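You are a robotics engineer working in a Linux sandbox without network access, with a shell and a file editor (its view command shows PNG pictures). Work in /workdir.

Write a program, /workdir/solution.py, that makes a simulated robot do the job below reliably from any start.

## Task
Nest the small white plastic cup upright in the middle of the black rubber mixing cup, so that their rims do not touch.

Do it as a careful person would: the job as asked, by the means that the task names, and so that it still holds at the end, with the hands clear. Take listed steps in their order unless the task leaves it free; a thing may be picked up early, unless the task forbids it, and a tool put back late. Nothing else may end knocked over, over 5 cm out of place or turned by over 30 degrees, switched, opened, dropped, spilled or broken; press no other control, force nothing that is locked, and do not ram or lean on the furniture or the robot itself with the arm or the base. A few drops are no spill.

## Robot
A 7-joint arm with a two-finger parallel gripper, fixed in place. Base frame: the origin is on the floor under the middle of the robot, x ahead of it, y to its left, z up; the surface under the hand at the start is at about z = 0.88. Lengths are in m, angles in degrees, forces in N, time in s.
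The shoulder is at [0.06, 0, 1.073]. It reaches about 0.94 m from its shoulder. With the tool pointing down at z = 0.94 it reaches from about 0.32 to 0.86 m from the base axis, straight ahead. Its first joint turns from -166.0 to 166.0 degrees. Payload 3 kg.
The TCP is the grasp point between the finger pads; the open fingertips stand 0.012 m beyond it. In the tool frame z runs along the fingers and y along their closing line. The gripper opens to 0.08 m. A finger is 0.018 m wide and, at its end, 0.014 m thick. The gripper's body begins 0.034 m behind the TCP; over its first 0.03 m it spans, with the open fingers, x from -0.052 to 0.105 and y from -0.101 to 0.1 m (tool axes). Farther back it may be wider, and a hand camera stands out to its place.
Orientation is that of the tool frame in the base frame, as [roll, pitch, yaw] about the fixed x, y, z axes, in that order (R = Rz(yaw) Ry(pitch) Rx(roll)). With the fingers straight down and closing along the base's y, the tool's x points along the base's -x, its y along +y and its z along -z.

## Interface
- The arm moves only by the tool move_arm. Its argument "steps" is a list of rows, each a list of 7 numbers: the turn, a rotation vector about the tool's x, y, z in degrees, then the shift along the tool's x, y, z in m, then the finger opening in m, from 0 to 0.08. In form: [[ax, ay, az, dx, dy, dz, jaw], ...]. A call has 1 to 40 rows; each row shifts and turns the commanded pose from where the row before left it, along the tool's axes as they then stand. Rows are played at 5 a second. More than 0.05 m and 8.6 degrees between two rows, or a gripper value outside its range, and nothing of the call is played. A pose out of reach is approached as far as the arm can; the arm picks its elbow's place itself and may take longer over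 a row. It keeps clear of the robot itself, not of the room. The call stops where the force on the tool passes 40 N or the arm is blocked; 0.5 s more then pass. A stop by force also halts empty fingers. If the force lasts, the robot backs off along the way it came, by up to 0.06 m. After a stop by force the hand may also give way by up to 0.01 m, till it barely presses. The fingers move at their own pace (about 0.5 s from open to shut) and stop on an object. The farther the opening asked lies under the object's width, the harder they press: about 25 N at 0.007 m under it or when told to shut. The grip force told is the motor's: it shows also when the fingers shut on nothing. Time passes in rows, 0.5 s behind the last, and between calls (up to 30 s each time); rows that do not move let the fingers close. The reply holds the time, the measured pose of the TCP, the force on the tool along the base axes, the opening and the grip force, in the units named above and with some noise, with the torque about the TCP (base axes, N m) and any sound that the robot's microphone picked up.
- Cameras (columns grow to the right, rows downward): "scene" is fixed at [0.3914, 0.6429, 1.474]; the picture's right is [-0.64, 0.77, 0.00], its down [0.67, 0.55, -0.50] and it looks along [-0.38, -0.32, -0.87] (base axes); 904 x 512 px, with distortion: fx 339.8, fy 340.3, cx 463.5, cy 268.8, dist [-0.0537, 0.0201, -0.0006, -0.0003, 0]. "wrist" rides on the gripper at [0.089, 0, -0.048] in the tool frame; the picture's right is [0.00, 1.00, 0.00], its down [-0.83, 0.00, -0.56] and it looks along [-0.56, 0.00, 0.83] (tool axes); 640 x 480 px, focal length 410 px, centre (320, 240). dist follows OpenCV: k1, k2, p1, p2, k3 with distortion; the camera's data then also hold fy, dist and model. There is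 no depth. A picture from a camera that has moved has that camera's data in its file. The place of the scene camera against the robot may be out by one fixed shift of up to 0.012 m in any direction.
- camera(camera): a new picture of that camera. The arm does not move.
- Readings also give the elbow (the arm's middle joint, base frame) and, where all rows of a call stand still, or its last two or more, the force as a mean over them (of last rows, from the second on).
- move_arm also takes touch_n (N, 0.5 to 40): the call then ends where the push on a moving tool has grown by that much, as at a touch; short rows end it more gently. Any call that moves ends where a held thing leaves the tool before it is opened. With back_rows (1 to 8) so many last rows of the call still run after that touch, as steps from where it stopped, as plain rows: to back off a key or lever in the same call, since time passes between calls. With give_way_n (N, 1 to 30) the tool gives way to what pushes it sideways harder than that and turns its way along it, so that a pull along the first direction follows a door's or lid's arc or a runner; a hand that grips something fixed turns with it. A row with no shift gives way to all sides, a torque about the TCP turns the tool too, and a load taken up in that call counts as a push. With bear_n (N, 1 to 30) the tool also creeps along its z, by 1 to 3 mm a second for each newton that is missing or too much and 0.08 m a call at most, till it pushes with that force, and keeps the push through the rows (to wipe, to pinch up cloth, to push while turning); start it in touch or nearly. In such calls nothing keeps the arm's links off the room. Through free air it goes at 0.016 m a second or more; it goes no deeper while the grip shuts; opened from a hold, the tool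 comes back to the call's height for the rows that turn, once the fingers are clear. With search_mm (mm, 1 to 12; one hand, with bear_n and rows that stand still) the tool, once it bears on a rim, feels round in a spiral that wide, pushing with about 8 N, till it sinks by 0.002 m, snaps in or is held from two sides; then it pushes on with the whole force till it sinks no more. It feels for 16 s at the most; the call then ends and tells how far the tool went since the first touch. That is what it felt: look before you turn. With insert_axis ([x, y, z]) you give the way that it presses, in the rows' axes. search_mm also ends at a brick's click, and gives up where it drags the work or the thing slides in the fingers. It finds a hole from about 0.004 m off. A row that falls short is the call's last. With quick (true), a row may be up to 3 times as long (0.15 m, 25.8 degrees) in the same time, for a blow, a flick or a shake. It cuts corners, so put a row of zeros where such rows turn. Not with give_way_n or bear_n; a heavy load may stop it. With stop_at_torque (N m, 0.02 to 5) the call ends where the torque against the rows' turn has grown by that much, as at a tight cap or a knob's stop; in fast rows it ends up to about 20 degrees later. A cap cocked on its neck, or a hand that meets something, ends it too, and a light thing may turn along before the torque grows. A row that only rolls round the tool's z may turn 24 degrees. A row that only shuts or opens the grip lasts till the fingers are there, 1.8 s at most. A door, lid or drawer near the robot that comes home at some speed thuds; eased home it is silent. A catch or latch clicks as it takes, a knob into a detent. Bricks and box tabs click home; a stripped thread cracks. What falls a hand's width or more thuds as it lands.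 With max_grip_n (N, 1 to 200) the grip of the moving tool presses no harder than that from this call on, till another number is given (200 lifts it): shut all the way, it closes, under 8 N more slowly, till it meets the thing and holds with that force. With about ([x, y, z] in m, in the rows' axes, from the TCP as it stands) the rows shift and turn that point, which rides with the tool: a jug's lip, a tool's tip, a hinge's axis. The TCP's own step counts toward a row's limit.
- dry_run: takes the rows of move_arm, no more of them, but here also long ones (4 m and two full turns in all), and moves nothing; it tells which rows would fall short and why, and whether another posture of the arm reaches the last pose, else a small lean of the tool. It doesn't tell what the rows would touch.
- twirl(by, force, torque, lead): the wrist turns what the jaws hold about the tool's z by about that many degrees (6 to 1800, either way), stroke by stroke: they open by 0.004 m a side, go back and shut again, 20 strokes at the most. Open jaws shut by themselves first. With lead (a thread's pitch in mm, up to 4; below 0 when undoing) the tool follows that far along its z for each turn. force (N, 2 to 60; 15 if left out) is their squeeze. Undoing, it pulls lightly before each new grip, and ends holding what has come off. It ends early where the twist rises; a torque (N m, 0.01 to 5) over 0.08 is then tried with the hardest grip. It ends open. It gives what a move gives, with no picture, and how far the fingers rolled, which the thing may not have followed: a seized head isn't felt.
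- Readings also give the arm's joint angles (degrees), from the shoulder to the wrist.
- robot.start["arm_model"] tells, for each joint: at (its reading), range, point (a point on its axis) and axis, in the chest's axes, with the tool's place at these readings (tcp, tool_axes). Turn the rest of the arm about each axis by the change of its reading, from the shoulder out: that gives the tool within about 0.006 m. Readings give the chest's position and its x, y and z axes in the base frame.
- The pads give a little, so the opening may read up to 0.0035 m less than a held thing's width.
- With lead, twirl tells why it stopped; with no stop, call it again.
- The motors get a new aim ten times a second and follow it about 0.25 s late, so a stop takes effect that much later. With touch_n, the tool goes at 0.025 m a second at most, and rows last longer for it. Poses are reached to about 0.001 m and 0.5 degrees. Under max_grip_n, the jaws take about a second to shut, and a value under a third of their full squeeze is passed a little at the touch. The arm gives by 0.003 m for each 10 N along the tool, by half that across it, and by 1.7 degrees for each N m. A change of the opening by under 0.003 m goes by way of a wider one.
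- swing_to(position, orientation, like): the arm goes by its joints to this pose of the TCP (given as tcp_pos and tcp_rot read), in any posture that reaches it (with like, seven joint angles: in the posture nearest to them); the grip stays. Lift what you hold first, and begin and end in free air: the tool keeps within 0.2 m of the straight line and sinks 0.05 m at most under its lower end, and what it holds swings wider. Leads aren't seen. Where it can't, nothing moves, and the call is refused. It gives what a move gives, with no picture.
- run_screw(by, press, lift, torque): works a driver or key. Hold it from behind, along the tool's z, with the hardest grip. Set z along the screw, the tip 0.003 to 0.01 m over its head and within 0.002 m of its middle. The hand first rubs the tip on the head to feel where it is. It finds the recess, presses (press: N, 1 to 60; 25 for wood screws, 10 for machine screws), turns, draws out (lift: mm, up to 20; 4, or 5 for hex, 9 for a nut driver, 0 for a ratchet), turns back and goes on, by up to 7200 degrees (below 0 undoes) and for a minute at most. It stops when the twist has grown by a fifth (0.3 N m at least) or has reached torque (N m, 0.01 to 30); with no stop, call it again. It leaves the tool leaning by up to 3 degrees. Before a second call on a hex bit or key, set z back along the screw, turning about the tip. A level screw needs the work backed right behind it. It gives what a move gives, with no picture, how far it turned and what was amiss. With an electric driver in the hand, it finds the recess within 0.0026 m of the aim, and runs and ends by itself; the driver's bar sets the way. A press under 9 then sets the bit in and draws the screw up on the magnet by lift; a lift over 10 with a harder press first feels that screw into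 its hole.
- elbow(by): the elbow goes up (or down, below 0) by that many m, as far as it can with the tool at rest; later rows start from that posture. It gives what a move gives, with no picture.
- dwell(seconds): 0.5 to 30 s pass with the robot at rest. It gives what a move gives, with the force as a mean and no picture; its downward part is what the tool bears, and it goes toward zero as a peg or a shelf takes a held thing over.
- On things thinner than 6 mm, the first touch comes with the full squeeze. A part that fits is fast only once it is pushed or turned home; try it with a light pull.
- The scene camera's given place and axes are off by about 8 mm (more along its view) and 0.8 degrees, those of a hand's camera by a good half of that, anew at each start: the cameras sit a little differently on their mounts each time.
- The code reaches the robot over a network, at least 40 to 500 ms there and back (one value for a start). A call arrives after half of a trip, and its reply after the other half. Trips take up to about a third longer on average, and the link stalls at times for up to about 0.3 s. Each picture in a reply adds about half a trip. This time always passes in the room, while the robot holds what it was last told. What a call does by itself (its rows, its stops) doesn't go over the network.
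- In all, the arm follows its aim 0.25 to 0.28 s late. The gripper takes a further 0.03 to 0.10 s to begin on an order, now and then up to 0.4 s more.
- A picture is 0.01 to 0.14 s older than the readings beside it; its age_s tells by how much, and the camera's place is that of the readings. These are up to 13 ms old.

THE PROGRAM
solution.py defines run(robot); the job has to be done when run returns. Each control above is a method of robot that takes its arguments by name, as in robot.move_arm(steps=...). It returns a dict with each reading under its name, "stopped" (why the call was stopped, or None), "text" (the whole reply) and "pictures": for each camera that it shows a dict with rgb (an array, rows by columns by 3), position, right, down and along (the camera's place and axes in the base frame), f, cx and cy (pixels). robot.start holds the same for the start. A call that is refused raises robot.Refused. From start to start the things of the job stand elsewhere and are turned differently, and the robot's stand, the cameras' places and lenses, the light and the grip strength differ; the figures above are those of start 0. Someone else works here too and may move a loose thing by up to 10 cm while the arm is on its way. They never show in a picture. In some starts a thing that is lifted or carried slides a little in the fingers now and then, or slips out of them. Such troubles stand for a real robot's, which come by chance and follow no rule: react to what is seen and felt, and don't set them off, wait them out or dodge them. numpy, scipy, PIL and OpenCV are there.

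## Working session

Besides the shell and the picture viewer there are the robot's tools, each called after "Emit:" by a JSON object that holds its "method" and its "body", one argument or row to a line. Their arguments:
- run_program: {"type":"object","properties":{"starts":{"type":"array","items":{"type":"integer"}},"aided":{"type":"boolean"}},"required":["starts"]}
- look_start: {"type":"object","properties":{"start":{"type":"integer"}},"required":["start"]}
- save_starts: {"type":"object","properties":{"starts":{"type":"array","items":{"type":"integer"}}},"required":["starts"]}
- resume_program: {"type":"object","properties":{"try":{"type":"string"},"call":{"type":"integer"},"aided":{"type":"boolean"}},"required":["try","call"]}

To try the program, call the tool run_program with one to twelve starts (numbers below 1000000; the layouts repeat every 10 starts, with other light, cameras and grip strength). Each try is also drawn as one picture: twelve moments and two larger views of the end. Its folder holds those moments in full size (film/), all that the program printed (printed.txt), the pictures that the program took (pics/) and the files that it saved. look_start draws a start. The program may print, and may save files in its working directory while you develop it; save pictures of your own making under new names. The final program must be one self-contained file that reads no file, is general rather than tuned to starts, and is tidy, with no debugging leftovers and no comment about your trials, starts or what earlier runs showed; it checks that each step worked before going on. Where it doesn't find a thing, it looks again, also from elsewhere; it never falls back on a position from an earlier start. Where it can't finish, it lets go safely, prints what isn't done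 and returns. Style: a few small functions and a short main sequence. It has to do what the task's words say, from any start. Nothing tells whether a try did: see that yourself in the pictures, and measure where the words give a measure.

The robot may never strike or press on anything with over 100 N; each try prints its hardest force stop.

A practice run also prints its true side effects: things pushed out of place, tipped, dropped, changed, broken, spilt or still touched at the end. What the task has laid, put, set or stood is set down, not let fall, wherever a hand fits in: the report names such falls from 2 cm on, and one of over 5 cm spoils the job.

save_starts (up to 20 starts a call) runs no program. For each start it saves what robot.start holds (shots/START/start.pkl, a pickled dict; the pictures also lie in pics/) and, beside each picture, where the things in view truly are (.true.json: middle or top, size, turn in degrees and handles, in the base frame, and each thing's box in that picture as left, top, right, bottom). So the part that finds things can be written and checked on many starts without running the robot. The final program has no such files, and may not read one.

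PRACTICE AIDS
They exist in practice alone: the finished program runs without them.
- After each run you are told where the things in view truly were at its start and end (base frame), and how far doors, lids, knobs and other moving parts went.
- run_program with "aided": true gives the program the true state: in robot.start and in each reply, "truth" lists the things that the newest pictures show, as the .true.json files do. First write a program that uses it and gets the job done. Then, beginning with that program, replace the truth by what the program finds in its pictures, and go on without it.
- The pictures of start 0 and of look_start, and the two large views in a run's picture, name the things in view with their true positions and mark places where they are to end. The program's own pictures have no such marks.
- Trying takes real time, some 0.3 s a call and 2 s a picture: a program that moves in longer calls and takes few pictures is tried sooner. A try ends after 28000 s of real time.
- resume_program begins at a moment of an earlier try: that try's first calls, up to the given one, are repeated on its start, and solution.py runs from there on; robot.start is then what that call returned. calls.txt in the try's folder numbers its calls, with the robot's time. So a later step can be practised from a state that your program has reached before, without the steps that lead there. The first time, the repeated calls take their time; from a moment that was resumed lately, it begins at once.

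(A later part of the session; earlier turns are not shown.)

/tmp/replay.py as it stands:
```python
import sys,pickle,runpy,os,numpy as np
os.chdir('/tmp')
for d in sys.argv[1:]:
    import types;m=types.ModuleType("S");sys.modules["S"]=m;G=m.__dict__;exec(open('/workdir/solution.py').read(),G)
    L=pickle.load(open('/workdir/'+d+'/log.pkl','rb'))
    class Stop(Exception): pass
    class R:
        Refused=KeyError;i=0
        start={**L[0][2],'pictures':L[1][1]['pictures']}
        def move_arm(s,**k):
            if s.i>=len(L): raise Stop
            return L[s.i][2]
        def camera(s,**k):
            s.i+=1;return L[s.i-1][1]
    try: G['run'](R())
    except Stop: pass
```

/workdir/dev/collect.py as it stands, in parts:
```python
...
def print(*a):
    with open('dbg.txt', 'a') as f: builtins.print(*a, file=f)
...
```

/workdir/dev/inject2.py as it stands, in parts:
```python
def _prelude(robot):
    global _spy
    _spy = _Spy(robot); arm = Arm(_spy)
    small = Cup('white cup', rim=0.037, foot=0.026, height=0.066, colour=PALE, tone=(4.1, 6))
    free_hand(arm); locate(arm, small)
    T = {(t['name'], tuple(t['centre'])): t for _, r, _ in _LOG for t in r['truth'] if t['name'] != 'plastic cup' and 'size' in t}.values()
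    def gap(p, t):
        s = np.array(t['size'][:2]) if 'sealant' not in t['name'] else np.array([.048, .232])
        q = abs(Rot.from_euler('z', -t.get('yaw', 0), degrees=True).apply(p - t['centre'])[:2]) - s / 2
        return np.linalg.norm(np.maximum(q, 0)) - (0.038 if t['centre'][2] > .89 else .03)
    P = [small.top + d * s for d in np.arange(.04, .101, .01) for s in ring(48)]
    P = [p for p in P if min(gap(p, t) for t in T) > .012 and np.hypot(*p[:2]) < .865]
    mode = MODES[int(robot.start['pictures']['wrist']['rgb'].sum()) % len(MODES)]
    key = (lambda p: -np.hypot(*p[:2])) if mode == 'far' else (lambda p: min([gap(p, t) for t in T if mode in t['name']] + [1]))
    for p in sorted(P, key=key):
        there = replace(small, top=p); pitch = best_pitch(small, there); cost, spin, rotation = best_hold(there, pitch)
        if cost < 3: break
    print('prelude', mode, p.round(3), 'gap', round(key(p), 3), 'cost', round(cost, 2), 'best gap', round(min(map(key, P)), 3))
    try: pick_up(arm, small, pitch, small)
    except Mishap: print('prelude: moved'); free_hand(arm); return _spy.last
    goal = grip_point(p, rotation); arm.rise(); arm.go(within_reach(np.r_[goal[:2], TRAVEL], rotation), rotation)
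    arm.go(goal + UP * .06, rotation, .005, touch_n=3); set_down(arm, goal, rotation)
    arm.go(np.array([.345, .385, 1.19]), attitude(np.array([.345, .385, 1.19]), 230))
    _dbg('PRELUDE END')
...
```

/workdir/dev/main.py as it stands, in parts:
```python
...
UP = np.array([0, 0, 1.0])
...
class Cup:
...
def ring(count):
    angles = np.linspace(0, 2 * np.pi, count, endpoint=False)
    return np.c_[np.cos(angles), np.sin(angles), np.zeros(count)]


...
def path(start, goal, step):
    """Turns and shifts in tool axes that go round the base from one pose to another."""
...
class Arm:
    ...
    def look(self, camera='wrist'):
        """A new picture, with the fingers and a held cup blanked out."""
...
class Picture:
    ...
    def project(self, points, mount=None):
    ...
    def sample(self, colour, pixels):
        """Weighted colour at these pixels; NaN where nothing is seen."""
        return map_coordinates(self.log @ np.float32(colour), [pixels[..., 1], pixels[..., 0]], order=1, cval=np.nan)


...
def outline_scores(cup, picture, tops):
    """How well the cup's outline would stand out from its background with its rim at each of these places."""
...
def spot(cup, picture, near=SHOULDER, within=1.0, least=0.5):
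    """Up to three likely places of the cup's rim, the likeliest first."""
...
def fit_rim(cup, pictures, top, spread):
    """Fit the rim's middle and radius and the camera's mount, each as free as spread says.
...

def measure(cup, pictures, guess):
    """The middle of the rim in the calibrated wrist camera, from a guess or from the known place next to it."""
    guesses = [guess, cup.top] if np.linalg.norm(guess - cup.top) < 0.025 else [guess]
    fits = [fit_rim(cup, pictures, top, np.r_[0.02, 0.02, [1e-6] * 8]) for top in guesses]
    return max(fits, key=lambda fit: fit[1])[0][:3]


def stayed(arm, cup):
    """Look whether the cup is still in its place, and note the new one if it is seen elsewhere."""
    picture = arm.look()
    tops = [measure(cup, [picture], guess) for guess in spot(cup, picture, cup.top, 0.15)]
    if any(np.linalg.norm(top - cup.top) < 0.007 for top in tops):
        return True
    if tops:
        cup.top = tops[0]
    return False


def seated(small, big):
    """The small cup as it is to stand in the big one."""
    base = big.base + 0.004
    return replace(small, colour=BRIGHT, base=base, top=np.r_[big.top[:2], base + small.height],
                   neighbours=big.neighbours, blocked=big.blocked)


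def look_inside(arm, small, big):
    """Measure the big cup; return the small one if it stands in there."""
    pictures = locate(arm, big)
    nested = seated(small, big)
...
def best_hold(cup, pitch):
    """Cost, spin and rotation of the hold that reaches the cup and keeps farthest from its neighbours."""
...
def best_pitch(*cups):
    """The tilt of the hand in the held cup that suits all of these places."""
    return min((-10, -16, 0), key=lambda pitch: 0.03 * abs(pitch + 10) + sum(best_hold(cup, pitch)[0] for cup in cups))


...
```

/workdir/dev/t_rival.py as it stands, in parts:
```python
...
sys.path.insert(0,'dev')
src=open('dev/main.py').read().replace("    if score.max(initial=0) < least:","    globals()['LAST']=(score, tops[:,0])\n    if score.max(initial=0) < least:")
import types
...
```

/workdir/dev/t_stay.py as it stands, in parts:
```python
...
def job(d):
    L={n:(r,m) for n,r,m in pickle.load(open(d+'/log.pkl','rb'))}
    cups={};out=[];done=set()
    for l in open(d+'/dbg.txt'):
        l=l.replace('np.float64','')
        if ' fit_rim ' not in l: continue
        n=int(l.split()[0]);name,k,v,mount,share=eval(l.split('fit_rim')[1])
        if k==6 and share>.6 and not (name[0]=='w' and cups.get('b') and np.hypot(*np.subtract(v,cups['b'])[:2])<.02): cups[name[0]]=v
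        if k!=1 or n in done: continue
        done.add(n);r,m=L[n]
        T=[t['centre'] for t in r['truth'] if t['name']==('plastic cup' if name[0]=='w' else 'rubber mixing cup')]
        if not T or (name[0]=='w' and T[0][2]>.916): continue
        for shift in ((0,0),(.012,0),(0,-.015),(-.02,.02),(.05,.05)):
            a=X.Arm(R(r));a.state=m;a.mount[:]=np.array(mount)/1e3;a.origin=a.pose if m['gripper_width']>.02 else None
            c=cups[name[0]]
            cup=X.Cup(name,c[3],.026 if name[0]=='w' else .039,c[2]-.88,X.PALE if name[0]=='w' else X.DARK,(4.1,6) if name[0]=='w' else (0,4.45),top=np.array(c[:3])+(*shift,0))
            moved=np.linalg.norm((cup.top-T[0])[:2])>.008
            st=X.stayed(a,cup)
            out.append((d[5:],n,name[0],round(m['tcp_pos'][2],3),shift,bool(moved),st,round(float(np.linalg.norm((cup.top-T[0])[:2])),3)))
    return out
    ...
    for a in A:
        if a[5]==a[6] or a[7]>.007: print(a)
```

```bash
cd /workdir; for d in 53 66; do echo == $d; sed -n '/PRELUDE END/,$p' runs/019_start$d/dbg.txt | sed 's/np.float64//g; s/, /,/g' | grep -A7 -m1 -E "fit_rim \('white cup',6" | head -1 | cut -c1-150;  sed -n '/PRELUDE END/,$p' runs/019_start$d/dbg.txt | sed 's/np.float64//g; s/, /,/g' | grep -B3 -A4 -m2 -E "move \[[0-9.]+,[0-9.]+,0\.99" | cut -c1-150; done; echo; grep -E "white cup', (1|None)" runs/019_start59/dbg.txt | cut -c1-80 | sed 's/np.float64//g'; grep TRUE runs/019_start59/dbg.txt | cut -c1-60 | uniq | head -12
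```

```text
== 53
60 fit_rim ('white cup',6,[0.2925,0.8048,0.9453,0.0379],[-0.1,-1.7,-13.9,4.3,-1.9,1.6],(0.74))
60 best_hold ('white cup',-16,(0.08),195,[0.14,0.24,-0.96])
61 move [0.2753,0.7481,1.18] err [1.0,1.0,0.5] 0.2 j4 53.1 j7 14.6 w 0.0001 t 131.6 
63 jaw 0.0 0.0001 None
63 move [0.2908,0.8019,0.9928] err [0.2,1.6,-0.7] 0.3 j4 52.1 j7 14.9 w 0.0001 t 141.6 
64 spot ('white cup',None)
65 jaw 0.0 0.0001 None
66 move [0.2893,0.7977,1.03] err [-0.0,0.9,0.3] 0.0 j4 51.5 j7 14.9 w 0.0001 t 145.0 
67 move [0.2749,0.7486,1.18] err [-1.2,-0.2,-0.1] 0.0 j4 55.4 j7 14.8 w 0.0001 t 147.5 
--
95 best_hold ('white cup',-16,(0.08),195,[0.14,0.24,-0.96])
96 move [0.2753,0.7481,1.18] err [0.6,0.5,-0.4] 0.2 j4 54.3 j7 13.7 w 0.0001 t 208.1 
98 jaw 0.0 0.0001 None
98 move [0.2907,0.8019,0.9931] err [-0.1,1.4,-1.0] 0.4 j4 51.7 j7 15.4 w 0.0001 t 217.8 
99 spot ('white cup',None)
100 jaw 0.0 0.0001 None
101 move [0.2889,0.7975,1.03] err [0.7,0.2,-0.4] 0.0 j4 51.3 j7 15.3 w 0.0001 t 221.2 
102 move [0.2752,0.7477,1.18] err [-0.2,-1.2,0.4] 0.0 j4 55.4 j7 14.3 w 0.0001 t 223.8 
== 66
79 fit_rim ('white cup',6,[0.2898,0.8161,0.9462,0.0378],[-5.0,5.4,-5.7,3.1,-3.8,1.3],(0.73))
79 best_hold ('white cup',-16,(0.61),210,[0.22,0.26,-0.94])
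80 move [0.2721,0.7591,1.18] err [-3.1,1.1,0.3] 0.3 j4 53.9 j7 38.0 w 0.0 t 164.4 
82 jaw 0.0 0.0 None
82 move [0.2872,0.813,0.9935] err [0.6,1.5,-2.3] 0.2 j4 49.4 j7 40.7 w 0.0 t 173.9 
83 spot ('white cup',None)
84 jaw 0.0 0.0 None
85 move [0.2856,0.8068,1.03] err [1.2,-0.8,-0.1] 0.0 j4 51.4 j7 40.2 w 0.0 t 176.9 
86 move [0.2738,0.7598,1.18] err [-1.1,-0.6,-1.0] 0.0 j4 54.4 j7 38.1 w 0.0 t 179.4 
--
114 best_hold ('white cup',-16,(1.17),225,[0.28,0.26,-0.92])
115 move [0.2731,0.7653,1.18] err [1.1,-2.5,-1.0] 0.4 j4 54.4 j7 53.9 w 0.0 t 234.6 
117 jaw 0.0 0.0 None
117 move [0.2865,0.8135,0.9917] err [1.3,0.2,0.4] 0.3 j4 52.9 j7 57.6 w 0.0 t 244.1 
118 spot ('white cup',None)
119 jaw 0.0 0.0 None
120 move [0.2873,0.8118,1.03] err [0.7,0.7,-0.5] 0.0 j4 50.0 j7 56.3 w 0.0 t 247.1 
121 move [0.2745,0.7644,1.18] err [-2.2,-0.5,0.9] 0.0 j4 54.5 j7 54.0 w 0.0 t 249.5 

17 fit_rim ('white cup', 1, [0.6662, 0.3086, 0.9455, 0.038], [-1.9, -0.3, -1.9, 
17 fit_rim ('white cup', 1, [0.6662, 0.3086, 0.9455, 0.038], [-1.9, -0.3, -1.9, 
19 fit_rim ('white cup', 1, [0.6664, 0.3084, 0.9455, 0.038], [-1.9, -0.3, -1.9, 
19 fit_rim ('white cup', 1, [0.6664, 0.3084, 0.9455, 0.038], [-1.9, -0.3, -1.9, 
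47 spot ('white cup', None)
48 spot ('white cup', None)
50 spot ('white cup', None)
51 spot ('white cup', None)
55 spot ('white cup', None)
56 spot ('white cup', None)
73 fit_rim ('white cup', 1, [0.617, 0.3504, 0.9457, 0.0379], [-2.1, 0.3, -1.2, -
90 spot ('white cup', None)
107 fit_rim ('white cup', 1, [0.6167, 0.3503, 0.9446, 0.038], [-1.8, -0.0, -0.7,
107 fit_rim ('white cup', 1, [0.6167, 0.3504, 0.9446, 0.038], [-1.8, -0.0, -0.7,
109 fit_rim ('white cup', 1, [0.617, 0.3507, 0.9446, 0.038], [-1.8, -0.0, -0.7, 
109 fit_rim ('white cup', 1, [0.617, 0.3507, 0.9446, 0.038], [-1.8, -0.0, -0.7, 
   TRUE [('p', [0.666, 0.308, 0.914], 0, 119.0), ('r', [0.54
   TRUE [('p', [0.697, 0.348, 0.914], 0, 120.0), ('r', [0.54
   TRUE [('r', [0.547, -0.206, 0.92], 0, -110.0)]
   TRUE [('p', [0.697, 0.348, 0.914], 0, 120.0)]
   TRUE [('p', [0.619, 0.35, 0.914], 0, 121.0)]
   TRUE [('p', [0.619, 0.35, 0.914], 0, 121.0), ('r', [0.547
   TRUE [('p', [0.619, 0.35, 0.914], 0, 121.0)]
   TRUE [('p', [0.564, -0.24, 1.198], 0, 21.0), ('r', [0.547
   TRUE [('p', [0.547, -0.207, 1.03], 1, 21.0), ('r', [0.547
   TRUE [('p', [0.547, -0.205, 1.003], 1, 21.0), ('r', [0.54
   TRUE [('p', [0.547, -0.205, 0.985], 0, 21.0), ('r', [0.54
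   TRUE [('p', [0.548, -0.206, 0.918], 0, 21.0), ('r', [0.54
```

```bash
cd /workdir; python - <<'E'
import pickle,cv2,numpy as np
ims=[]
for d,ns in (('53',(50,64)),('66',(83,118)),('59',(47,48,50,73,90))):
    for n,r,m in pickle.load(open(f'runs/019_start{d}/log.pkl','rb')):
        if n in ns:
            im=cv2.resize(list(r['pictures'].values())[0]['rgb'][...,::-1].copy(),(432,324));cv2.putText(im,f'{d}:{n}',(5,25),0,.8,(0,255,0),2);ims.append(im)
ims+=[ims[0]*0]*(9-len(ims))
cv2.imwrite('/tmp/a.png',np.vstack([np.hstack(ims[i:i+3]) for i in (0,3,6)]))
E
awk '$1>=44 && $1<=60' runs/019_start59/dbg.txt | grep -v -E "jaw|TRUE" | sed 's/np.float64//g; s/, /,/g' | cut -c1-110 | head -20
```

```text
44 move [0.4235,-0.1759,1.2504] err [-0.6,0.3,-0.6] 0.4 j4 128.3 j7 75.6 w 0.0002 t 90.3 
45 spot ('black cup',[[0.543,-0.2046,0.959]])
46 move [0.4956,-0.156,1.2501] err [0.7,0.7,1.1] 0.6 j4 121.4 j7 83.4 w 0.0002 t 92.0 
47 spot ('black cup',[[0.5457,-0.2035,0.959]])
47 fit_rim ('black cup',6,[0.5466,-0.2046,0.9579,0.0615],[-0.3,-0.0,0.8,-7.5,5.4,-3.9],(0.94))
47 tall_things 249
47 tall_things 168
47 spot ('white cup',None)
48 spot ('white cup',None)
49 move [0.1644,0.6049,1.2644] err [1.5,1.4,-2.3] 0.2 j4 89.9 j7 81.2 w 0.0002 t 100.9 
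50 spot ('white cup',None)
51 spot ('white cup',None)
52 move [0.4528,0.4716,1.2644] err [0.2,-0.0,0.1] 0.2 j4 90.0 j7 79.8 w 0.0002 t 104.8 
53 spot ('white cup',[[0.272,0.384,0.946]])
54 move [0.2266,0.3594,1.1503] err [0.2,-0.1,-0.1] 0.6 j4 143.2 j7 -77.1 w 0.0002 t 111.0 
55 spot ('white cup',None)
56 spot ('white cup',None)
57 move [0.636,0.212,1.2644] err [0.7,0.7,-0.8] 0.5 j4 89.6 j7 78.9 w 0.0002 t 118.5 
58 spot ('white cup',[[0.696,0.352,0.946]])
59 move [0.6445,0.3553,1.1503] err [-0.5,0.2,-0.2] 0.2 j4 86.8 j7 -66.2 w 0.0002 t 124.7 
```

View /tmp/a.png

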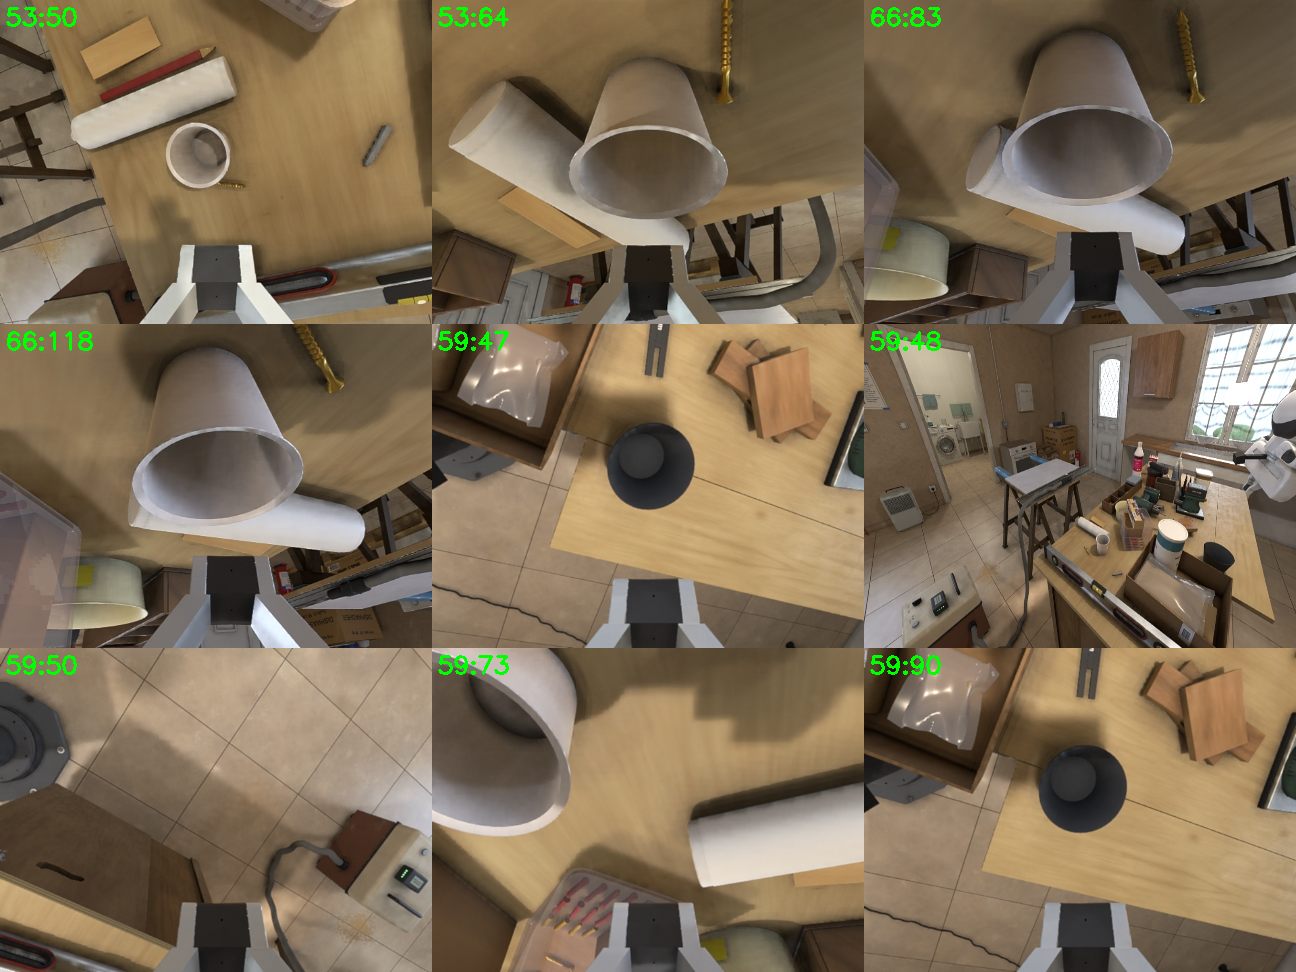

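```bash
cd /workdir; cat > dev/t_edge.py <<'E'
import sys,re,pickle,numpy as np
sys.path.insert(0,'dev')
import main as X
from main import ring,UP
from multiprocessing import Pool
class R:
    def __init__(s,r): s.r=r; s.start=r
    def camera(s,**k): return s.r
def edge(cup,picture,offs,thr,col,signed=False):
    steps=np.arange(-.005,.0051,.001);x,y=np.meshgrid(steps,steps)
    tops=cup.top+np.c_[x.ravel(),y.ravel(),0*x.ravel()]
    a,b=(picture.sample(col,picture.project(tops[:,None]+ring(60)*(cup.rim+d))) for d in offs)
    d=a-b if signed else abs(a-b)
    return ((d>thr).sum(1)/np.maximum(np.isfinite(d).sum(1),40)).max()
def ridge(cup,picture,thr):
    steps=np.arange(-.005,.0051,.001);x,y=np.meshgrid(steps,steps)
    tops=cup.top+np.c_[x.ravel(),y.ravel(),0*x.ravel()]
    i,m,o=(picture.sample((0,0,1),picture.project(tops[:,None]+ring(60)*(cup.rim+d))) for d in (-.005,-.0015,.002))
    d=m-np.minimum(i,o)
    return ((d>thr).sum(1)/np.maximum(np.isfinite(d).sum(1),40)).max()
def outl(cup,p):
    steps=np.arange(-.004,.0041,.002);x,y=np.meshgrid(steps,steps)
    return X.outline_scores(cup,p,cup.top+np.c_[x.ravel(),y.ravel(),0*x.ravel()]).max()
F={'outline':outl,'absB.1':lambda c,p:edge(c,p,(-.001,.001),.1,(0,0,1)),'absB.2':lambda c,p:edge(c,p,(-.001,.001),.2,(0,0,1)),
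 'sgnB.1':lambda c,p:edge(c,p,(-.001,.001),.1,(0,0,1),True),'sgnB.15w':lambda c,p:edge(c,p,(-.0015,.0015),.15,(0,0,1),True),'sgnB.25w':lambda c,p:edge(c,p,(-.0015,.0015),.25,(0,0,1),True),
 'ridge.15':lambda c,p:ridge(c,p,.15),'ridge.25':lambda c,p:ridge(c,p,.25)}
def job(d):
    L={n:(r,m) for n,r,m in pickle.load(open(d+'/log.pkl','rb'))}
    w=None;out=[];rng=np.random.default_rng(0);ev={}
    for l in open(d+'/dbg.txt'):
        l=l.replace('np.float64','')
        if ' fit_rim ' in l:
            name,k,v,mo,share=eval(l.split('fit_rim')[1])
            if k==6 and share>.6:
                mount=mo
                if name[0]=='w' and np.hypot(v[0]-b[0],v[1]-b[1])>.1: w=v
                if name[0]=='b': b=v
        if 'fit_rim' not in l and 'spot' not in l: 
            b=locals().get('b',[0,0]);continue
        n=int(l.split()[0])
        if n in L and w and " spot ('white" in l and L[n][1]['tcp_pos'][2]<1.02: ev[n]=(w,mount)
    for n,(w,mount) in ev.items():
        r,m=L[n];T=[t['centre'] for t in r['truth'] if t['name']=='plastic cup']
        if T and T[0][2]>.916: continue
        a=X.Arm(R(r));a.state=m;a.mount[:]=np.array(mount)/1e3;p=a.look()
        for k in range(12):
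            sh=0 if k==0 else ring(360)[rng.integers(360)]*rng.uniform(.015,.1)
            cup=X.Cup('w',w[3],.026,w[2]-.88,X.PALE,(4.1,6),top=np.array(w[:3])+sh)
            dist=np.linalg.norm((cup.top-T[0])[:2]) if T else 1
            if .005<dist<.014: continue
            out.append((d[5:],n,dist<.01,k==0,[round(float(f(cup,p)),2) for f in F.values()]))
    return out
if __name__=='__main__':
    A=sum(Pool(4).map(job,sys.argv[1:]),[])
    P=np.array([a[4] for a in A if a[2]]);N=np.array([a[4] for a in A if not a[2]]);Z=np.array([a[4] for a in A if not a[2] and a[3]])
    print(len(P),len(N),len(Z))
    for i,k in enumerate(F): print(k.ljust(9),'true',np.percentile(P[:,i],[0,2,10,50]).round(2),'false',np.percentile(N[:,i],[50,90,99,100]).round(2),'vacated max',Z[:,i].max())
E
time OMP_NUM_THREADS=1 OPENBLAS_NUM_THREADS=1 timeout 550 python dev/t_edge.py runs/01[345679]_*
```

```text
106 1330 14
outline   true [0.39 0.41 0.48 0.9 ] false [-0.03  0.15  0.39  0.62] vacated max 0.06
absB.1    true [0.63 0.65 0.75 0.88] false [0.23 0.4  0.52 0.63] vacated max 0.36
absB.2    true [0.47 0.53 0.6  0.78] false [0.12 0.25 0.38 0.55] vacated max 0.26
sgnB.1    true [0.28 0.38 0.5  0.69] false [0.14 0.28 0.4  0.51] vacated max 0.26
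sgnB.15w  true [0.25 0.33 0.47 0.65] false [0.14 0.29 0.4  0.53] vacated max 0.26
sgnB.25w  true [0.2  0.23 0.38 0.57] false [0.1  0.2  0.3  0.48] vacated max 0.12
ridge.15  true [0.55 0.68 0.73 0.88] false [0.25 0.41 0.54 0.62] vacated max 0.47
ridge.25  true [0.4  0.53 0.65 0.8 ] false [0.17 0.3  0.42 0.57] vacated max 0.29
real	0m14.295s
user	0m25.125s
sys	0m1.486s
```

```bash
cd /workdir; sed -e "s/if name\[0\]=='w' and np.hypot(v\[0\]-b\[0\],v\[1\]-b\[1\])>.1: w=v/if name[0]=='b': w=v/" -e "s/spot ('white\" in l and L\[n\]\[1\]\['tcp_pos'\]\[2\]<1.02/spot ('black\" in l and (L[n][1]['tcp_pos'][2]<1.07 or .02<L[n][1]['gripper_width']<.05)/" -e "s/=='plastic cup'/=='rubber mixing cup'/" -e "s/if T and T\[0\]\[2\]>.916: continue/pass/" -e "s/;p=a.look()/;a.origin=a.pose if m['gripper_width']>.02 else None;p=a.look()/" -e "s/X.Cup('w',w\[3\],.026,w\[2\]-.88,X.PALE,(4.1,6)/X.Cup('b',w[3],.039,w[2]-.88,X.DARK,(0,4.45)/" -e "s/;Z=np.array(.*$/;Z=N;print(sorted([(a[4][1],a[:2]) for a in A if a[2]])[:6])/" dev/t_edge.py > dev/t_edge_b.py;  OMP_NUM_THREADS=1 OPENBLAS_NUM_THREADS=1 timeout 550 python dev/t_edge_b.py runs/01[345679]_* | head -5
```

```text
[(0.0, ('017_start47', 50)), (0.42, ('017_start41', 45)), (0.47, ('017_start47', 53)), (0.55, ('015_start11', 79)), (0.57, ('017_start40', 42)), (0.65, ('019_start58', 76))]
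184 2022 2022
outline   true [0.   0.67 0.79 0.98] false [-0.    0.59  0.98  1.  ] vacated max 1.0
absB.1    true [0.   0.56 0.72 0.82] false [0.16 0.3  0.42 0.55] vacated max 0.55
absB.2    true [0.   0.43 0.57 0.7 ] false [0.1  0.17 0.28 0.4 ] vacated max 0.4
```

```bash
cd /workdir; cp dev/main.py dev/main_v3.py; python - <<'E'
s=open('dev/main.py').read()
i,j=s.index("def measure("),s.index("def seated(")
s=s[:i]+'''def measure(cup, pictures, guess):
    """The middle of the rim as the calibrated wrist camera shows it."""
    return fit_rim(cup, pictures, guess, np.r_[0.02, 0.02, [1e-6] * 8])[0][:3]


def rim_in_place(cup, picture):
    """Whether an edge runs along most of the rim where it was measured, whatever lies behind it."""
    steps = np.linspace(-0.005, 0.005, 11)
    tops = cup.top + np.array(list(product(steps, steps, [0])))[:, None]
    inner, outer = (picture.sample((0, 0, 1), picture.project(tops + ring(60) * (cup.rim + side)))
                    for side in (-0.001, 0.001))
    jumps = abs(inner - outer)
    return ((jumps > 0.1).sum(1) / np.maximum(np.isfinite(jumps).sum(1), 40)).max() > 0.55


def stayed(arm, cup):
    """Look whether the cup is still in its place, and note the new one if it is seen elsewhere."""
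    picture, before = arm.look(), cup.top
    if rim_in_place(cup, picture):
        return True
    guesses = spot(cup, picture, before, 0.15)
    if not guesses:
        return False
    cup.top = measure(cup, [picture], guesses[0])
    return np.linalg.norm(cup.top - before) < 0.007


'''+s[j:]
s=s.replace('''    return min((-10, -16, 0), key=lambda pitch: 0.03 * abs(pitch + 10) + sum(best_hold(cup, pitch)[0] for cup in cups))
''','''    costs = {pitch: sum(best_hold(cup, pitch)[0] for cup in cups) for pitch in (-10, -16, 0)}
    return min(costs, key=lambda pitch: costs[pitch] + 0.03 * abs(pitch + 10))
''')
open('dev/main.py','w').write(s)
t=open('dev/t_stay.py').read()
t=t.replace("        if ' fit_rim ' not in l: continue\n        n=int(l.split()[0]);name,k,v,mount,share=eval(l.split('fit_rim')[1])\n",
"""        if ' spot ' in l and 'None' in l and 'white' in l and int(l.split()[0]) in L and L[int(l.split()[0])][1]['tcp_pos'][2]<1.02: n=int(l.split()[0]);name,k='white cup',1
        elif ' fit_rim ' not in l: continue
        else: n=int(l.split()[0]);name,k,v,mount,share=eval(l.split('fit_rim')[1])
""").replace("if a[5]==a[6] or a[7]>.007: print(a)","if a[5]==a[6]: print(a)").replace("st=X.stayed(a,cup)","st=bool(X.stayed(a,cup))")
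open('dev/t_stay.py','w').write(t)
E
time OMP_NUM_THREADS=1 OPENBLAS_NUM_THREADS=1 timeout 550 python dev/t_stay.py runs/01[34569]_* > /tmp/o.txt; wc -l /tmp/o.txt; head -1 /tmp/o.txt; grep -c "(0.012, 0)" /tmp/o.txt; grep -v "(0.012, 0)" /tmp/o.txt | head -20
```

```text
25 /tmp/o.txt
1210
17
1210
('013_start3', 64, 'w', 0.991, (-0.02, 0.02), True, True, 0.029)
('015_start19', 47, 'b', 1.011, (0, -0.015), True, True, 0.014)
('016_start22', 68, 'w', 0.968, (-0.02, 0.02), True, True, 0.03)
('016_start24', 70, 'b', 0.997, (0, -0.015), True, True, 0.014)
('016_start24', 72, 'b', 0.972, (0, -0.015), True, True, 0.014)
('019_start50', 50, 'w', 0.994, (-0.02, 0.02), True, True, 0.028)
('019_start55', 54, 'w', 0.969, (-0.02, 0.02), True, True, 0.029)
real	0m35.405s
user	1m2.630s
sys	0m4.852s
```

```bash
cd /workdir; python - <<'E'
t=open('dev/t_edge.py').read()
i,j=t.index("F={"),t.index("def job")
t=t[:i]+'''def e2(cup,picture,half,thr,mode):
    steps=np.arange(-half,half+.0001,.001);x,y=np.meshgrid(steps,steps)
    tops=cup.top+np.c_[x.ravel(),y.ravel(),0*x.ravel()]
    S=lambda d,t=0:picture.sample((0,0,1),picture.project(tops[:,None]+np.roll(ring(120),t,0)*(cup.rim+d)))
    j=abs(S(-.001)-S(.001));along=abs(S(0,1)-S(0,-1))/2
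    ok=(j>thr)&((j>2*along) if mode else True)
    return (ok.sum(1)/np.maximum(np.isfinite(j).sum(1),80)).max()
F={'outline':outl,'5':lambda c,p:e2(c,p,.005,.1,0),'3':lambda c,p:e2(c,p,.003,.1,0),'5dir':lambda c,p:e2(c,p,.005,.1,1),'5dir.05':lambda c,p:e2(c,p,.005,.06,1),'4dir.05':lambda c,p:e2(c,p,.004,.06,1)}
'''+t[j:]
t=t.replace("rng.uniform(.015,.1)","rng.uniform(.014,.04)")
t+="    print(P[P[:,0]<.6][np.argsort(P[P[:,0]<.6][:,1])][:6]);print(P[np.argsort(P[:,4])][:4]);print(N[np.argsort(-N[:,4])][:4])\n"
open('dev/t_edge2.py','w').write(t)
E
OMP_NUM_THREADS=1 OPENBLAS_NUM_THREADS=1 timeout 550 python dev/t_edge2.py runs/01[345679]_*
```

```text
106 1305 14
outline   true [0.39 0.41 0.48 0.9 ] false [-0.02  0.25  0.47  0.62] vacated max 0.06
5         true [0.64 0.66 0.74 0.88] false [0.25 0.38 0.54 0.62] vacated max 0.35
3         true [0.61 0.64 0.74 0.88] false [0.21 0.35 0.51 0.62] vacated max 0.32
5dir      true [0.59 0.64 0.7  0.84] false [0.17 0.29 0.42 0.48] vacated max 0.29
5dir.05   true [0.64 0.68 0.78 0.86] false [0.22 0.36 0.49 0.62] vacated max 0.36
4dir.05   true [0.64 0.68 0.78 0.86] false [0.2  0.34 0.48 0.62] vacated max 0.3
[[0.51 0.64 0.64 0.61 0.64 0.64]
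 [0.46 0.68 0.68 0.65 0.74 0.74]
 [0.48 0.72 0.72 0.68 0.76 0.76]
 [0.43 0.74 0.74 0.72 0.79 0.79]
 [0.49 0.74 0.74 0.69 0.81 0.81]
 [0.46 0.78 0.78 0.78 0.86 0.86]]
[[0.51 0.64 0.64 0.61 0.64 0.64]
 [0.94 0.64 0.64 0.59 0.68 0.68]
 [0.81 0.66 0.65 0.64 0.68 0.68]
 [1.   0.66 0.61 0.64 0.68 0.68]]
[[-0.26  0.53  0.52  0.44  0.62  0.62]
 [-0.22  0.54  0.54  0.48  0.6   0.6 ]
 [ 0.13  0.57  0.54  0.45  0.59  0.57]
 [ 0.09  0.61  0.53  0.46  0.58  0.56]]
```

```bash
cd /workdir; python - <<'E'
s=open('dev/main.py').read()
i,j=s.index("    inner, outer = (picture.sample((0, 0, 1)"),s.index("def stayed(")
s=s[:i]+'''    inner, middle, outer = (picture.sample((0, 0, 1), picture.project(tops + ring(120) * (cup.rim + side)))
                            for side in (-0.001, 0, 0.001))
    across, along = abs(inner - outer), abs(np.gradient(middle, axis=1))
    edges = (across > np.maximum(0.1, 2 * along)).sum(1)
    return (edges / np.maximum(np.isfinite(across).sum(1), 80)).max() > 0.53


'''+s[j:]
open('dev/main.py','w').write(s)
E
OMP_NUM_THREADS=1 OPENBLAS_NUM_THREADS=1 timeout 550 python dev/t_stay.py runs/01[34569]_* > /tmp/o.txt; head -12 /tmp/o.txt; wc -l /tmp/o.txt
sed -i "s/^MODES = .*/MODES = ['far', 'far', 'sealant', 'wall plug tub']/; s/    try: pick_up(arm, small, pitch, small)/    try:\n        try: pick_up(arm, small, pitch, small)\n        except Mishap: free_hand(arm); locate(arm, small); pitch = best_pitch(small, there); rotation = best_hold(there, pitch)[2]; pick_up(arm, small, pitch, small)/" dev/inject2.py; cat dev/main.py dev/shim.py dev/inject2.py > solution.py; python -c "import ast;ast.parse(open('solution.py').read())"; sed -i 's/^    except Stop: pass/    except Stop: pass/' /tmp/replay.py; python /tmp/replay.py runs/018_start5{3,6} 2>&1 | tail -3
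```

```text
1210
('013_start0', 41, 'b', 1.055, (0.012, 0), True, True, 0.012)
('013_start3', 74, 'b', 1.23, (0.012, 0), True, True, 0.013)
('013_start3', 76, 'b', 1.057, (0.012, 0), True, True, 0.013)
('015_start18', 78, 'b', 1.058, (0.012, 0), True, True, 0.012)
('016_start28', 44, 'b', 1.058, (0.012, 0), True, True, 0.012)
6 /tmp/o.txt
prelude sealant [0.294 0.782 0.945] gap 0.012 cost 0.06 best gap 0.012
prelude far [0.288 0.814 0.945] gap -0.864 cost 0.64 best gap -0.864
```

Emit:
{"method": "run_program", "body": {
  "starts": [53,66,62,56,70],
  "aided": true
}}

```text
start 53: the program ran to its end; ended at 223 s after 101 calls; force stops 0; side effects: none; picture: runs/020_start53/film.png
truly, at the start (base frame, m): plastic cup middle [0.253, 0.713, 0.914], turned 166.0 degrees; rubber mixing cup middle [0.734, 0.229, 0.92], turned 63.0 degrees; cover cap bag middle [0.252, 0.389, 0.974]; lid middle [0.392, 0.44, 1.08], turned -90.0 degrees; hinge pack middle [0.247, 0.375, 0.921], turned -94.0 degrees; hand wipe tub middle [0.392, 0.44, 0.982], turned -90.0 degrees; fittings carton middle [0.315, 0.37, 0.929], turned -94.0 degrees; spirit level middle [0.095, 0.62, 0.914], turned -87.0 degrees; wall plug middle [0.24, 0.61, 0.885], turned -40.0 degrees; shelf pin bag middle [0.375, 0.292, 0.901]; wall plug box middle [0.47, 0.646, 1.026], turned -140.0 degrees; wall plug middle [0.411, 0.632, 0.887], turned 125.0 degrees; wall plug middle [0.438, 0.6, 0.887], turned 128.0 degrees; wall plug middle [0.467, 0.568, 0.887], turned 131.0 degrees; wall plug middle [0.425, 0.644, 0.887], turned 125.0 degrees; wall plug middle [0.453, 0.611, 0.887], turned 136.0 degrees
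truly, at the end (base frame, m): plastic cup middle [0.735, 0.229, 0.918], turned 80.0 degrees; rubber mixing cup middle [0.734, 0.229, 0.92], turned 63.0 degrees; board offcut middle [0.74, 0.41, 0.925], turned -50.0 degrees; lid middle [0.392, 0.44, 1.08], turned -90.0 degrees; board offcut middle [0.74, 0.41, 0.907], turned -6.0 degrees; board offcut middle [0.74, 0.41, 0.889], turned -22.0 degrees; sander battery middle [0.977, 0.401, 1.023], turned -78.0 degrees; sander switch middle [0.984, 0.335, 0.985], slid to 0.0 (shut 0.0, open 0.014); plastic packer middle [0.54, 0.41, 0.883], turned -75.0 degrees; sander battery release key middle [0.964, 0.462, 1.023], turned to -0.0 degrees (shut 0.0, open 12.0); hand wipe tub middle [0.392, 0.44, 0.982], turned -90.0 degrees
truly, parts that move: sander battery release key turns from 0 (shut) to 12 (open) degrees: -0 at the start, -0 to -0 on the way, -0 at the end; drill driver chuck turns from 0 (shut) to 360 (open) degrees: -0 at the start, -0 to -0 on the way, -0 at the end; sander switch slides from 0 (shut) to 14 (open) mm: 0 at the start, 0 to 0 on the way, 0 at the end
prelude far [0.292 0.805 0.945] gap -0.856 cost 0.08 best gap -0.856
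Done: the cups are nested, 1.2 mm off centre.

start 66: the program crashed; ended at 62 s after 29 calls; force stops 0; side effects: cup is still touched; picture: runs/020_start66/film.png
truly, at the start (base frame, m): plastic cup middle [0.315, 0.75, 0.914], turned -90.0 degrees; rubber mixing cup middle [0.65, 0.255, 0.92], turned 146.0 degrees; lid middle [0.392, 0.49, 1.08], turned -90.0 degrees; shelf pin bag middle [0.375, 0.342, 0.901]; cover cap bag middle [0.252, 0.439, 0.974]; hand wipe tub middle [0.392, 0.49, 0.982], turned -90.0 degrees; fittings carton middle [0.315, 0.42, 0.929], turned -94.0 degrees; hinge pack middle [0.247, 0.425, 0.921], turned -94.0 degrees
truly, at the end (base frame, m): plastic cup middle [0.352, 0.77, 0.955], turned -108.0 degrees; rubber mixing cup middle [0.65, 0.255, 0.92], turned 146.0 degrees; wall plug middle [0.411, 0.682, 0.887], turned 125.0 degrees; wall plug middle [0.426, 0.694, 0.887], turned 125.0 degrees; wall plug box middle [0.47, 0.696, 1.026], turned -140.0 degrees; wall plug tub middle [0.48, 0.685, 0.942], turned -50.0 degrees; sealant cartridge middle [0.365, 0.916, 0.903], turned 2.0 degrees; hanger screw middle [0.24, 0.85, 0.884], turned 70.0 degrees; wall plug middle [0.438, 0.65, 0.887], turned 128.0 degrees; carpenter pencil middle [0.405, 0.897, 0.883], turned -87.0 degrees; wall plug middle [0.453, 0.66, 0.887], turned 136.0 degrees; wall plug refill middle [0.509, 0.709, 0.936], turned -50.0 degrees; wall plug middle [0.479, 0.628, 0.887], turned 124.0 degrees; wall plug middle [0.467, 0.618, 0.887], turned 131.0 degrees; wooden wedge middle [0.45, 0.93, 0.889], turned -82.0 degrees; hanger screw middle [0.586, 0.804, 0.888], turned -89.0 degrees
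prelude sealant [0.352 0.766 0.945] gap 1 cost 2.36 best gap 1
Traceback (most recent call last):
  File "solution.py", line 582, in run
    _prelude(robot); _spy.start = _spy.last; _run(_spy)
    ~~~~~~~~^^^^^^^
  File "solution.py", line 576, in _prelude
    arm.go(goal + UP * .06, rotation, .005, touch_n=3); set_down(arm, goal, rotation)
                                                        ~~~~~~~~^^^^^^^^^^^^^^^^^^^^^
  File "solution.py", line 447, in set_down
    arm.go(goal + UP * 0.012, rotation, 0.004, touch_n=3)
    ~~~~~~^^^^^^^^^^^^^^^^^^^^^^^^^^^^^^^^^^^^^^^^^^^^^^^
  File "solution.py", line 143, in go
    raise Mishap(f"the hand did not get to {position.round(3)}: {self.state['stopped']}")
<run_path>.Mishap: the hand did not get to [0.348 0.765 0.954]: stopped in row 7: the force on the tool changed by as much as was asked; the commanded pose now lies on the row's line, as far along as the tool got

start 62: the program ran to its end; ended at 247 s after 133 calls; force stops 0; side effects: none; picture: runs/020_start62/film.png
truly, at the start (base frame, m): plastic cup middle [0.315, 0.7, 0.914], turned -90.0 degrees; rubber mixing cup middle [0.633, 0.169, 0.92], turned -112.0 degrees; lid middle [0.392, 0.44, 1.08], turned -90.0 degrees; cover cap bag middle [0.252, 0.389, 0.974]; spirit level middle [0.095, 0.62, 0.914], turned -87.0 degrees; hand wipe tub middle [0.392, 0.44, 0.982], turned -90.0 degrees; hinge pack middle [0.247, 0.375, 0.921], turned -94.0 degrees; wall plug middle [0.24, 0.61, 0.885], turned -40.0 degrees; wall plug box middle [0.47, 0.646, 1.026], turned -140.0 degrees; fittings carton middle [0.315, 0.37, 0.929], turned -94.0 degrees; wall plug middle [0.411, 0.632, 0.887], turned 125.0 degrees; wall plug middle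 [0.438, 0.6, 0.887], turned 128.0 degrees; wall plug middle [0.426, 0.644, 0.887], turned 125.0 degrees; hanger screw middle [0.24, 0.8, 0.884], turned 70.0 degrees; wall plug tub middle [0.48, 0.635, 0.942], turned -50.0 degrees; wall plug middle [0.453, 0.61, 0.887], turned 136.0 degrees
truly, at the end (base frame, m): plastic cup middle [0.631, 0.168, 0.918], turned -149.0 degrees; rubber mixing cup middle [0.633, 0.169, 0.92], turned -112.0 degrees; lid middle [0.392, 0.44, 1.08], turned -90.0 degrees; shelf pin bag middle [0.375, 0.292, 0.901]; hand wipe tub middle [0.392, 0.44, 0.982], turned -90.0 degrees; plastic packer middle [0.54, 0.41, 0.883], turned -75.0 degrees; board offcut middle [0.74, 0.41, 0.925], turned -50.0 degrees
truly, parts that move: sander battery release key turns from 0 (shut) to 12 (open) degrees: -0 at the start, -0 to -0 on the way, -0 at the end
prelude wall plug tub [0.32  0.66  0.945] gap 0.015 cost 0.57 best gap 0.014
Trouble: the white cup is not where it was, or something is in the way.
Done: the cups are nested, 2.0 mm off centre.

start 56: the program ran to its end; ended at 212 s after 102 calls; force stops 0; side effects: none; picture: runs/020_start56/film.png
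truly, at the start (base frame, m): plastic cup middle [0.315, 0.75, 0.914], turned -90.0 degrees; rubber mixing cup middle [0.65, 0.255, 0.92], turned 146.0 degrees; lid middle [0.392, 0.49, 1.08], turned -90.0 degrees; cover cap bag middle [0.252, 0.439, 0.974]; hand wipe tub middle [0.392, 0.49, 0.982], turned -90.0 degrees; hinge pack middle [0.247, 0.425, 0.921], turned -94.0 degrees; fittings carton middle [0.315, 0.42, 0.929], turned -94.0 degrees; shelf pin bag middle [0.375, 0.342, 0.901]; plastic packer middle [0.54, 0.46, 0.883], turned -75.0 degrees
truly, at the end (base frame, m): plastic cup middle [0.651, 0.253, 0.918], turned 160.0 degrees; rubber mixing cup middle [0.65, 0.255, 0.92], turned 146.0 degrees; lid middle [0.392, 0.49, 1.08], turned -90.0 degrees; hand wipe tub middle [0.392, 0.49, 0.982], turned -90.0 degrees; shelf pin bag middle [0.375, 0.342, 0.901]; board offcut middle [0.74, 0.46, 0.925], turned -50.0 degrees; plastic packer middle [0.54, 0.46, 0.883], turned -75.0 degrees; board offcut middle [0.74, 0.46, 0.907], turned -6.0 degrees; board offcut middle [0.74, 0.46, 0.889], turned -22.0 degrees
truly, parts that move: drill driver chuck turns from 0 (shut) to 360 (open) degrees: -0 at the start, -0 to -0 on the way, -0 at the end; sander switch slides from 0 (shut) to 14 (open) mm: 0 at the start, 0 to 0 on the way, 0 at the end
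prelude sealant [0.295 0.784 0.945] gap 0.014 cost 0.82 best gap 0.012
Done: the cups are nested, 2.5 mm off centre.

start 70: the program ran to its end; ended at 272 s after 136 calls; force stops 0; side effects: none; picture: runs/020_start70/film.png
truly, at the start (base frame, m): plastic cup middle [0.265, 0.7, 0.914], turned -90.0 degrees; rubber mixing cup middle [0.66, 0.176, 0.92], turned 81.0 degrees; lid middle [0.342, 0.44, 1.08], turned -90.0 degrees; hand wipe tub middle [0.342, 0.44, 0.982], turned -90.0 degrees; cover cap bag middle [0.202, 0.389, 0.974]; fittings carton middle [0.265, 0.37, 0.929], turned -94.0 degrees; hinge pack middle [0.197, 0.375, 0.921], turned -94.0 degrees; shelf pin bag middle [0.325, 0.292, 0.901]; wall plug box middle [0.42, 0.646, 1.026], turned -140.0 degrees; plastic packer middle [0.49, 0.41, 0.883], turned -75.0 degrees; wall plug tub middle [0.43, 0.635, 0.942], turned -50.0 degrees; wall plug middle [0.361, 0.632, 0.887], turned 125.0 degrees; hanger screw middle [0.55, 0.51, 0.884], turned 10.0 degrees; wall plug refill middle [0.459, 0.659, 0.936], turned -50.0 degrees; wall plug middle [0.376, 0.644, 0.887], turned 125.0 degrees; wall plug middle [0.19, 0.61, 0.885], turned -40.0 degrees
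truly, at the end (base frame, m): plastic cup middle [0.659, 0.175, 0.918], turned -119.0 degrees; rubber mixing cup middle [0.66, 0.176, 0.92], turned 81.0 degrees; lid middle [0.342, 0.44, 1.08], turned -90.0 degrees; board offcut middle [0.69, 0.41, 0.925], turned -50.0 degrees; board offcut middle [0.69, 0.41, 0.907], turned -6.0 degrees; board offcut middle [0.69, 0.41, 0.889], turned -22.0 degrees; plastic packer middle [0.49, 0.41, 0.883], turned -75.0 degrees
truly, parts that move: sander battery release key turns from 0 (shut) to 12 (open) degrees: -0 at the start, -0 to -0 on the way, -0 at the end; sander switch slides from 0 (shut) to 14 (open) mm: 0 at the start, 0 to 0 on the way, 0 at the end; drill driver chuck turns from 0 (shut) to 360 (open) degrees: -0 at the start, -0 to -0 on the way, -0 at the end
prelude far [0.241 0.788 0.945] gap -0.824 cost 0.04 best gap -0.824
Trouble: the white cup is not where it was, or something is in the way.
Done: the cups are nested, 1.2 mm off centre.
```

```bash
cd /workdir; sed -i "s/^MODES = .*/MODES = ['far']/" dev/inject2.py; cat dev/main.py dev/shim.py dev/inject2.py > solution.py
```

```text
(no output)
```

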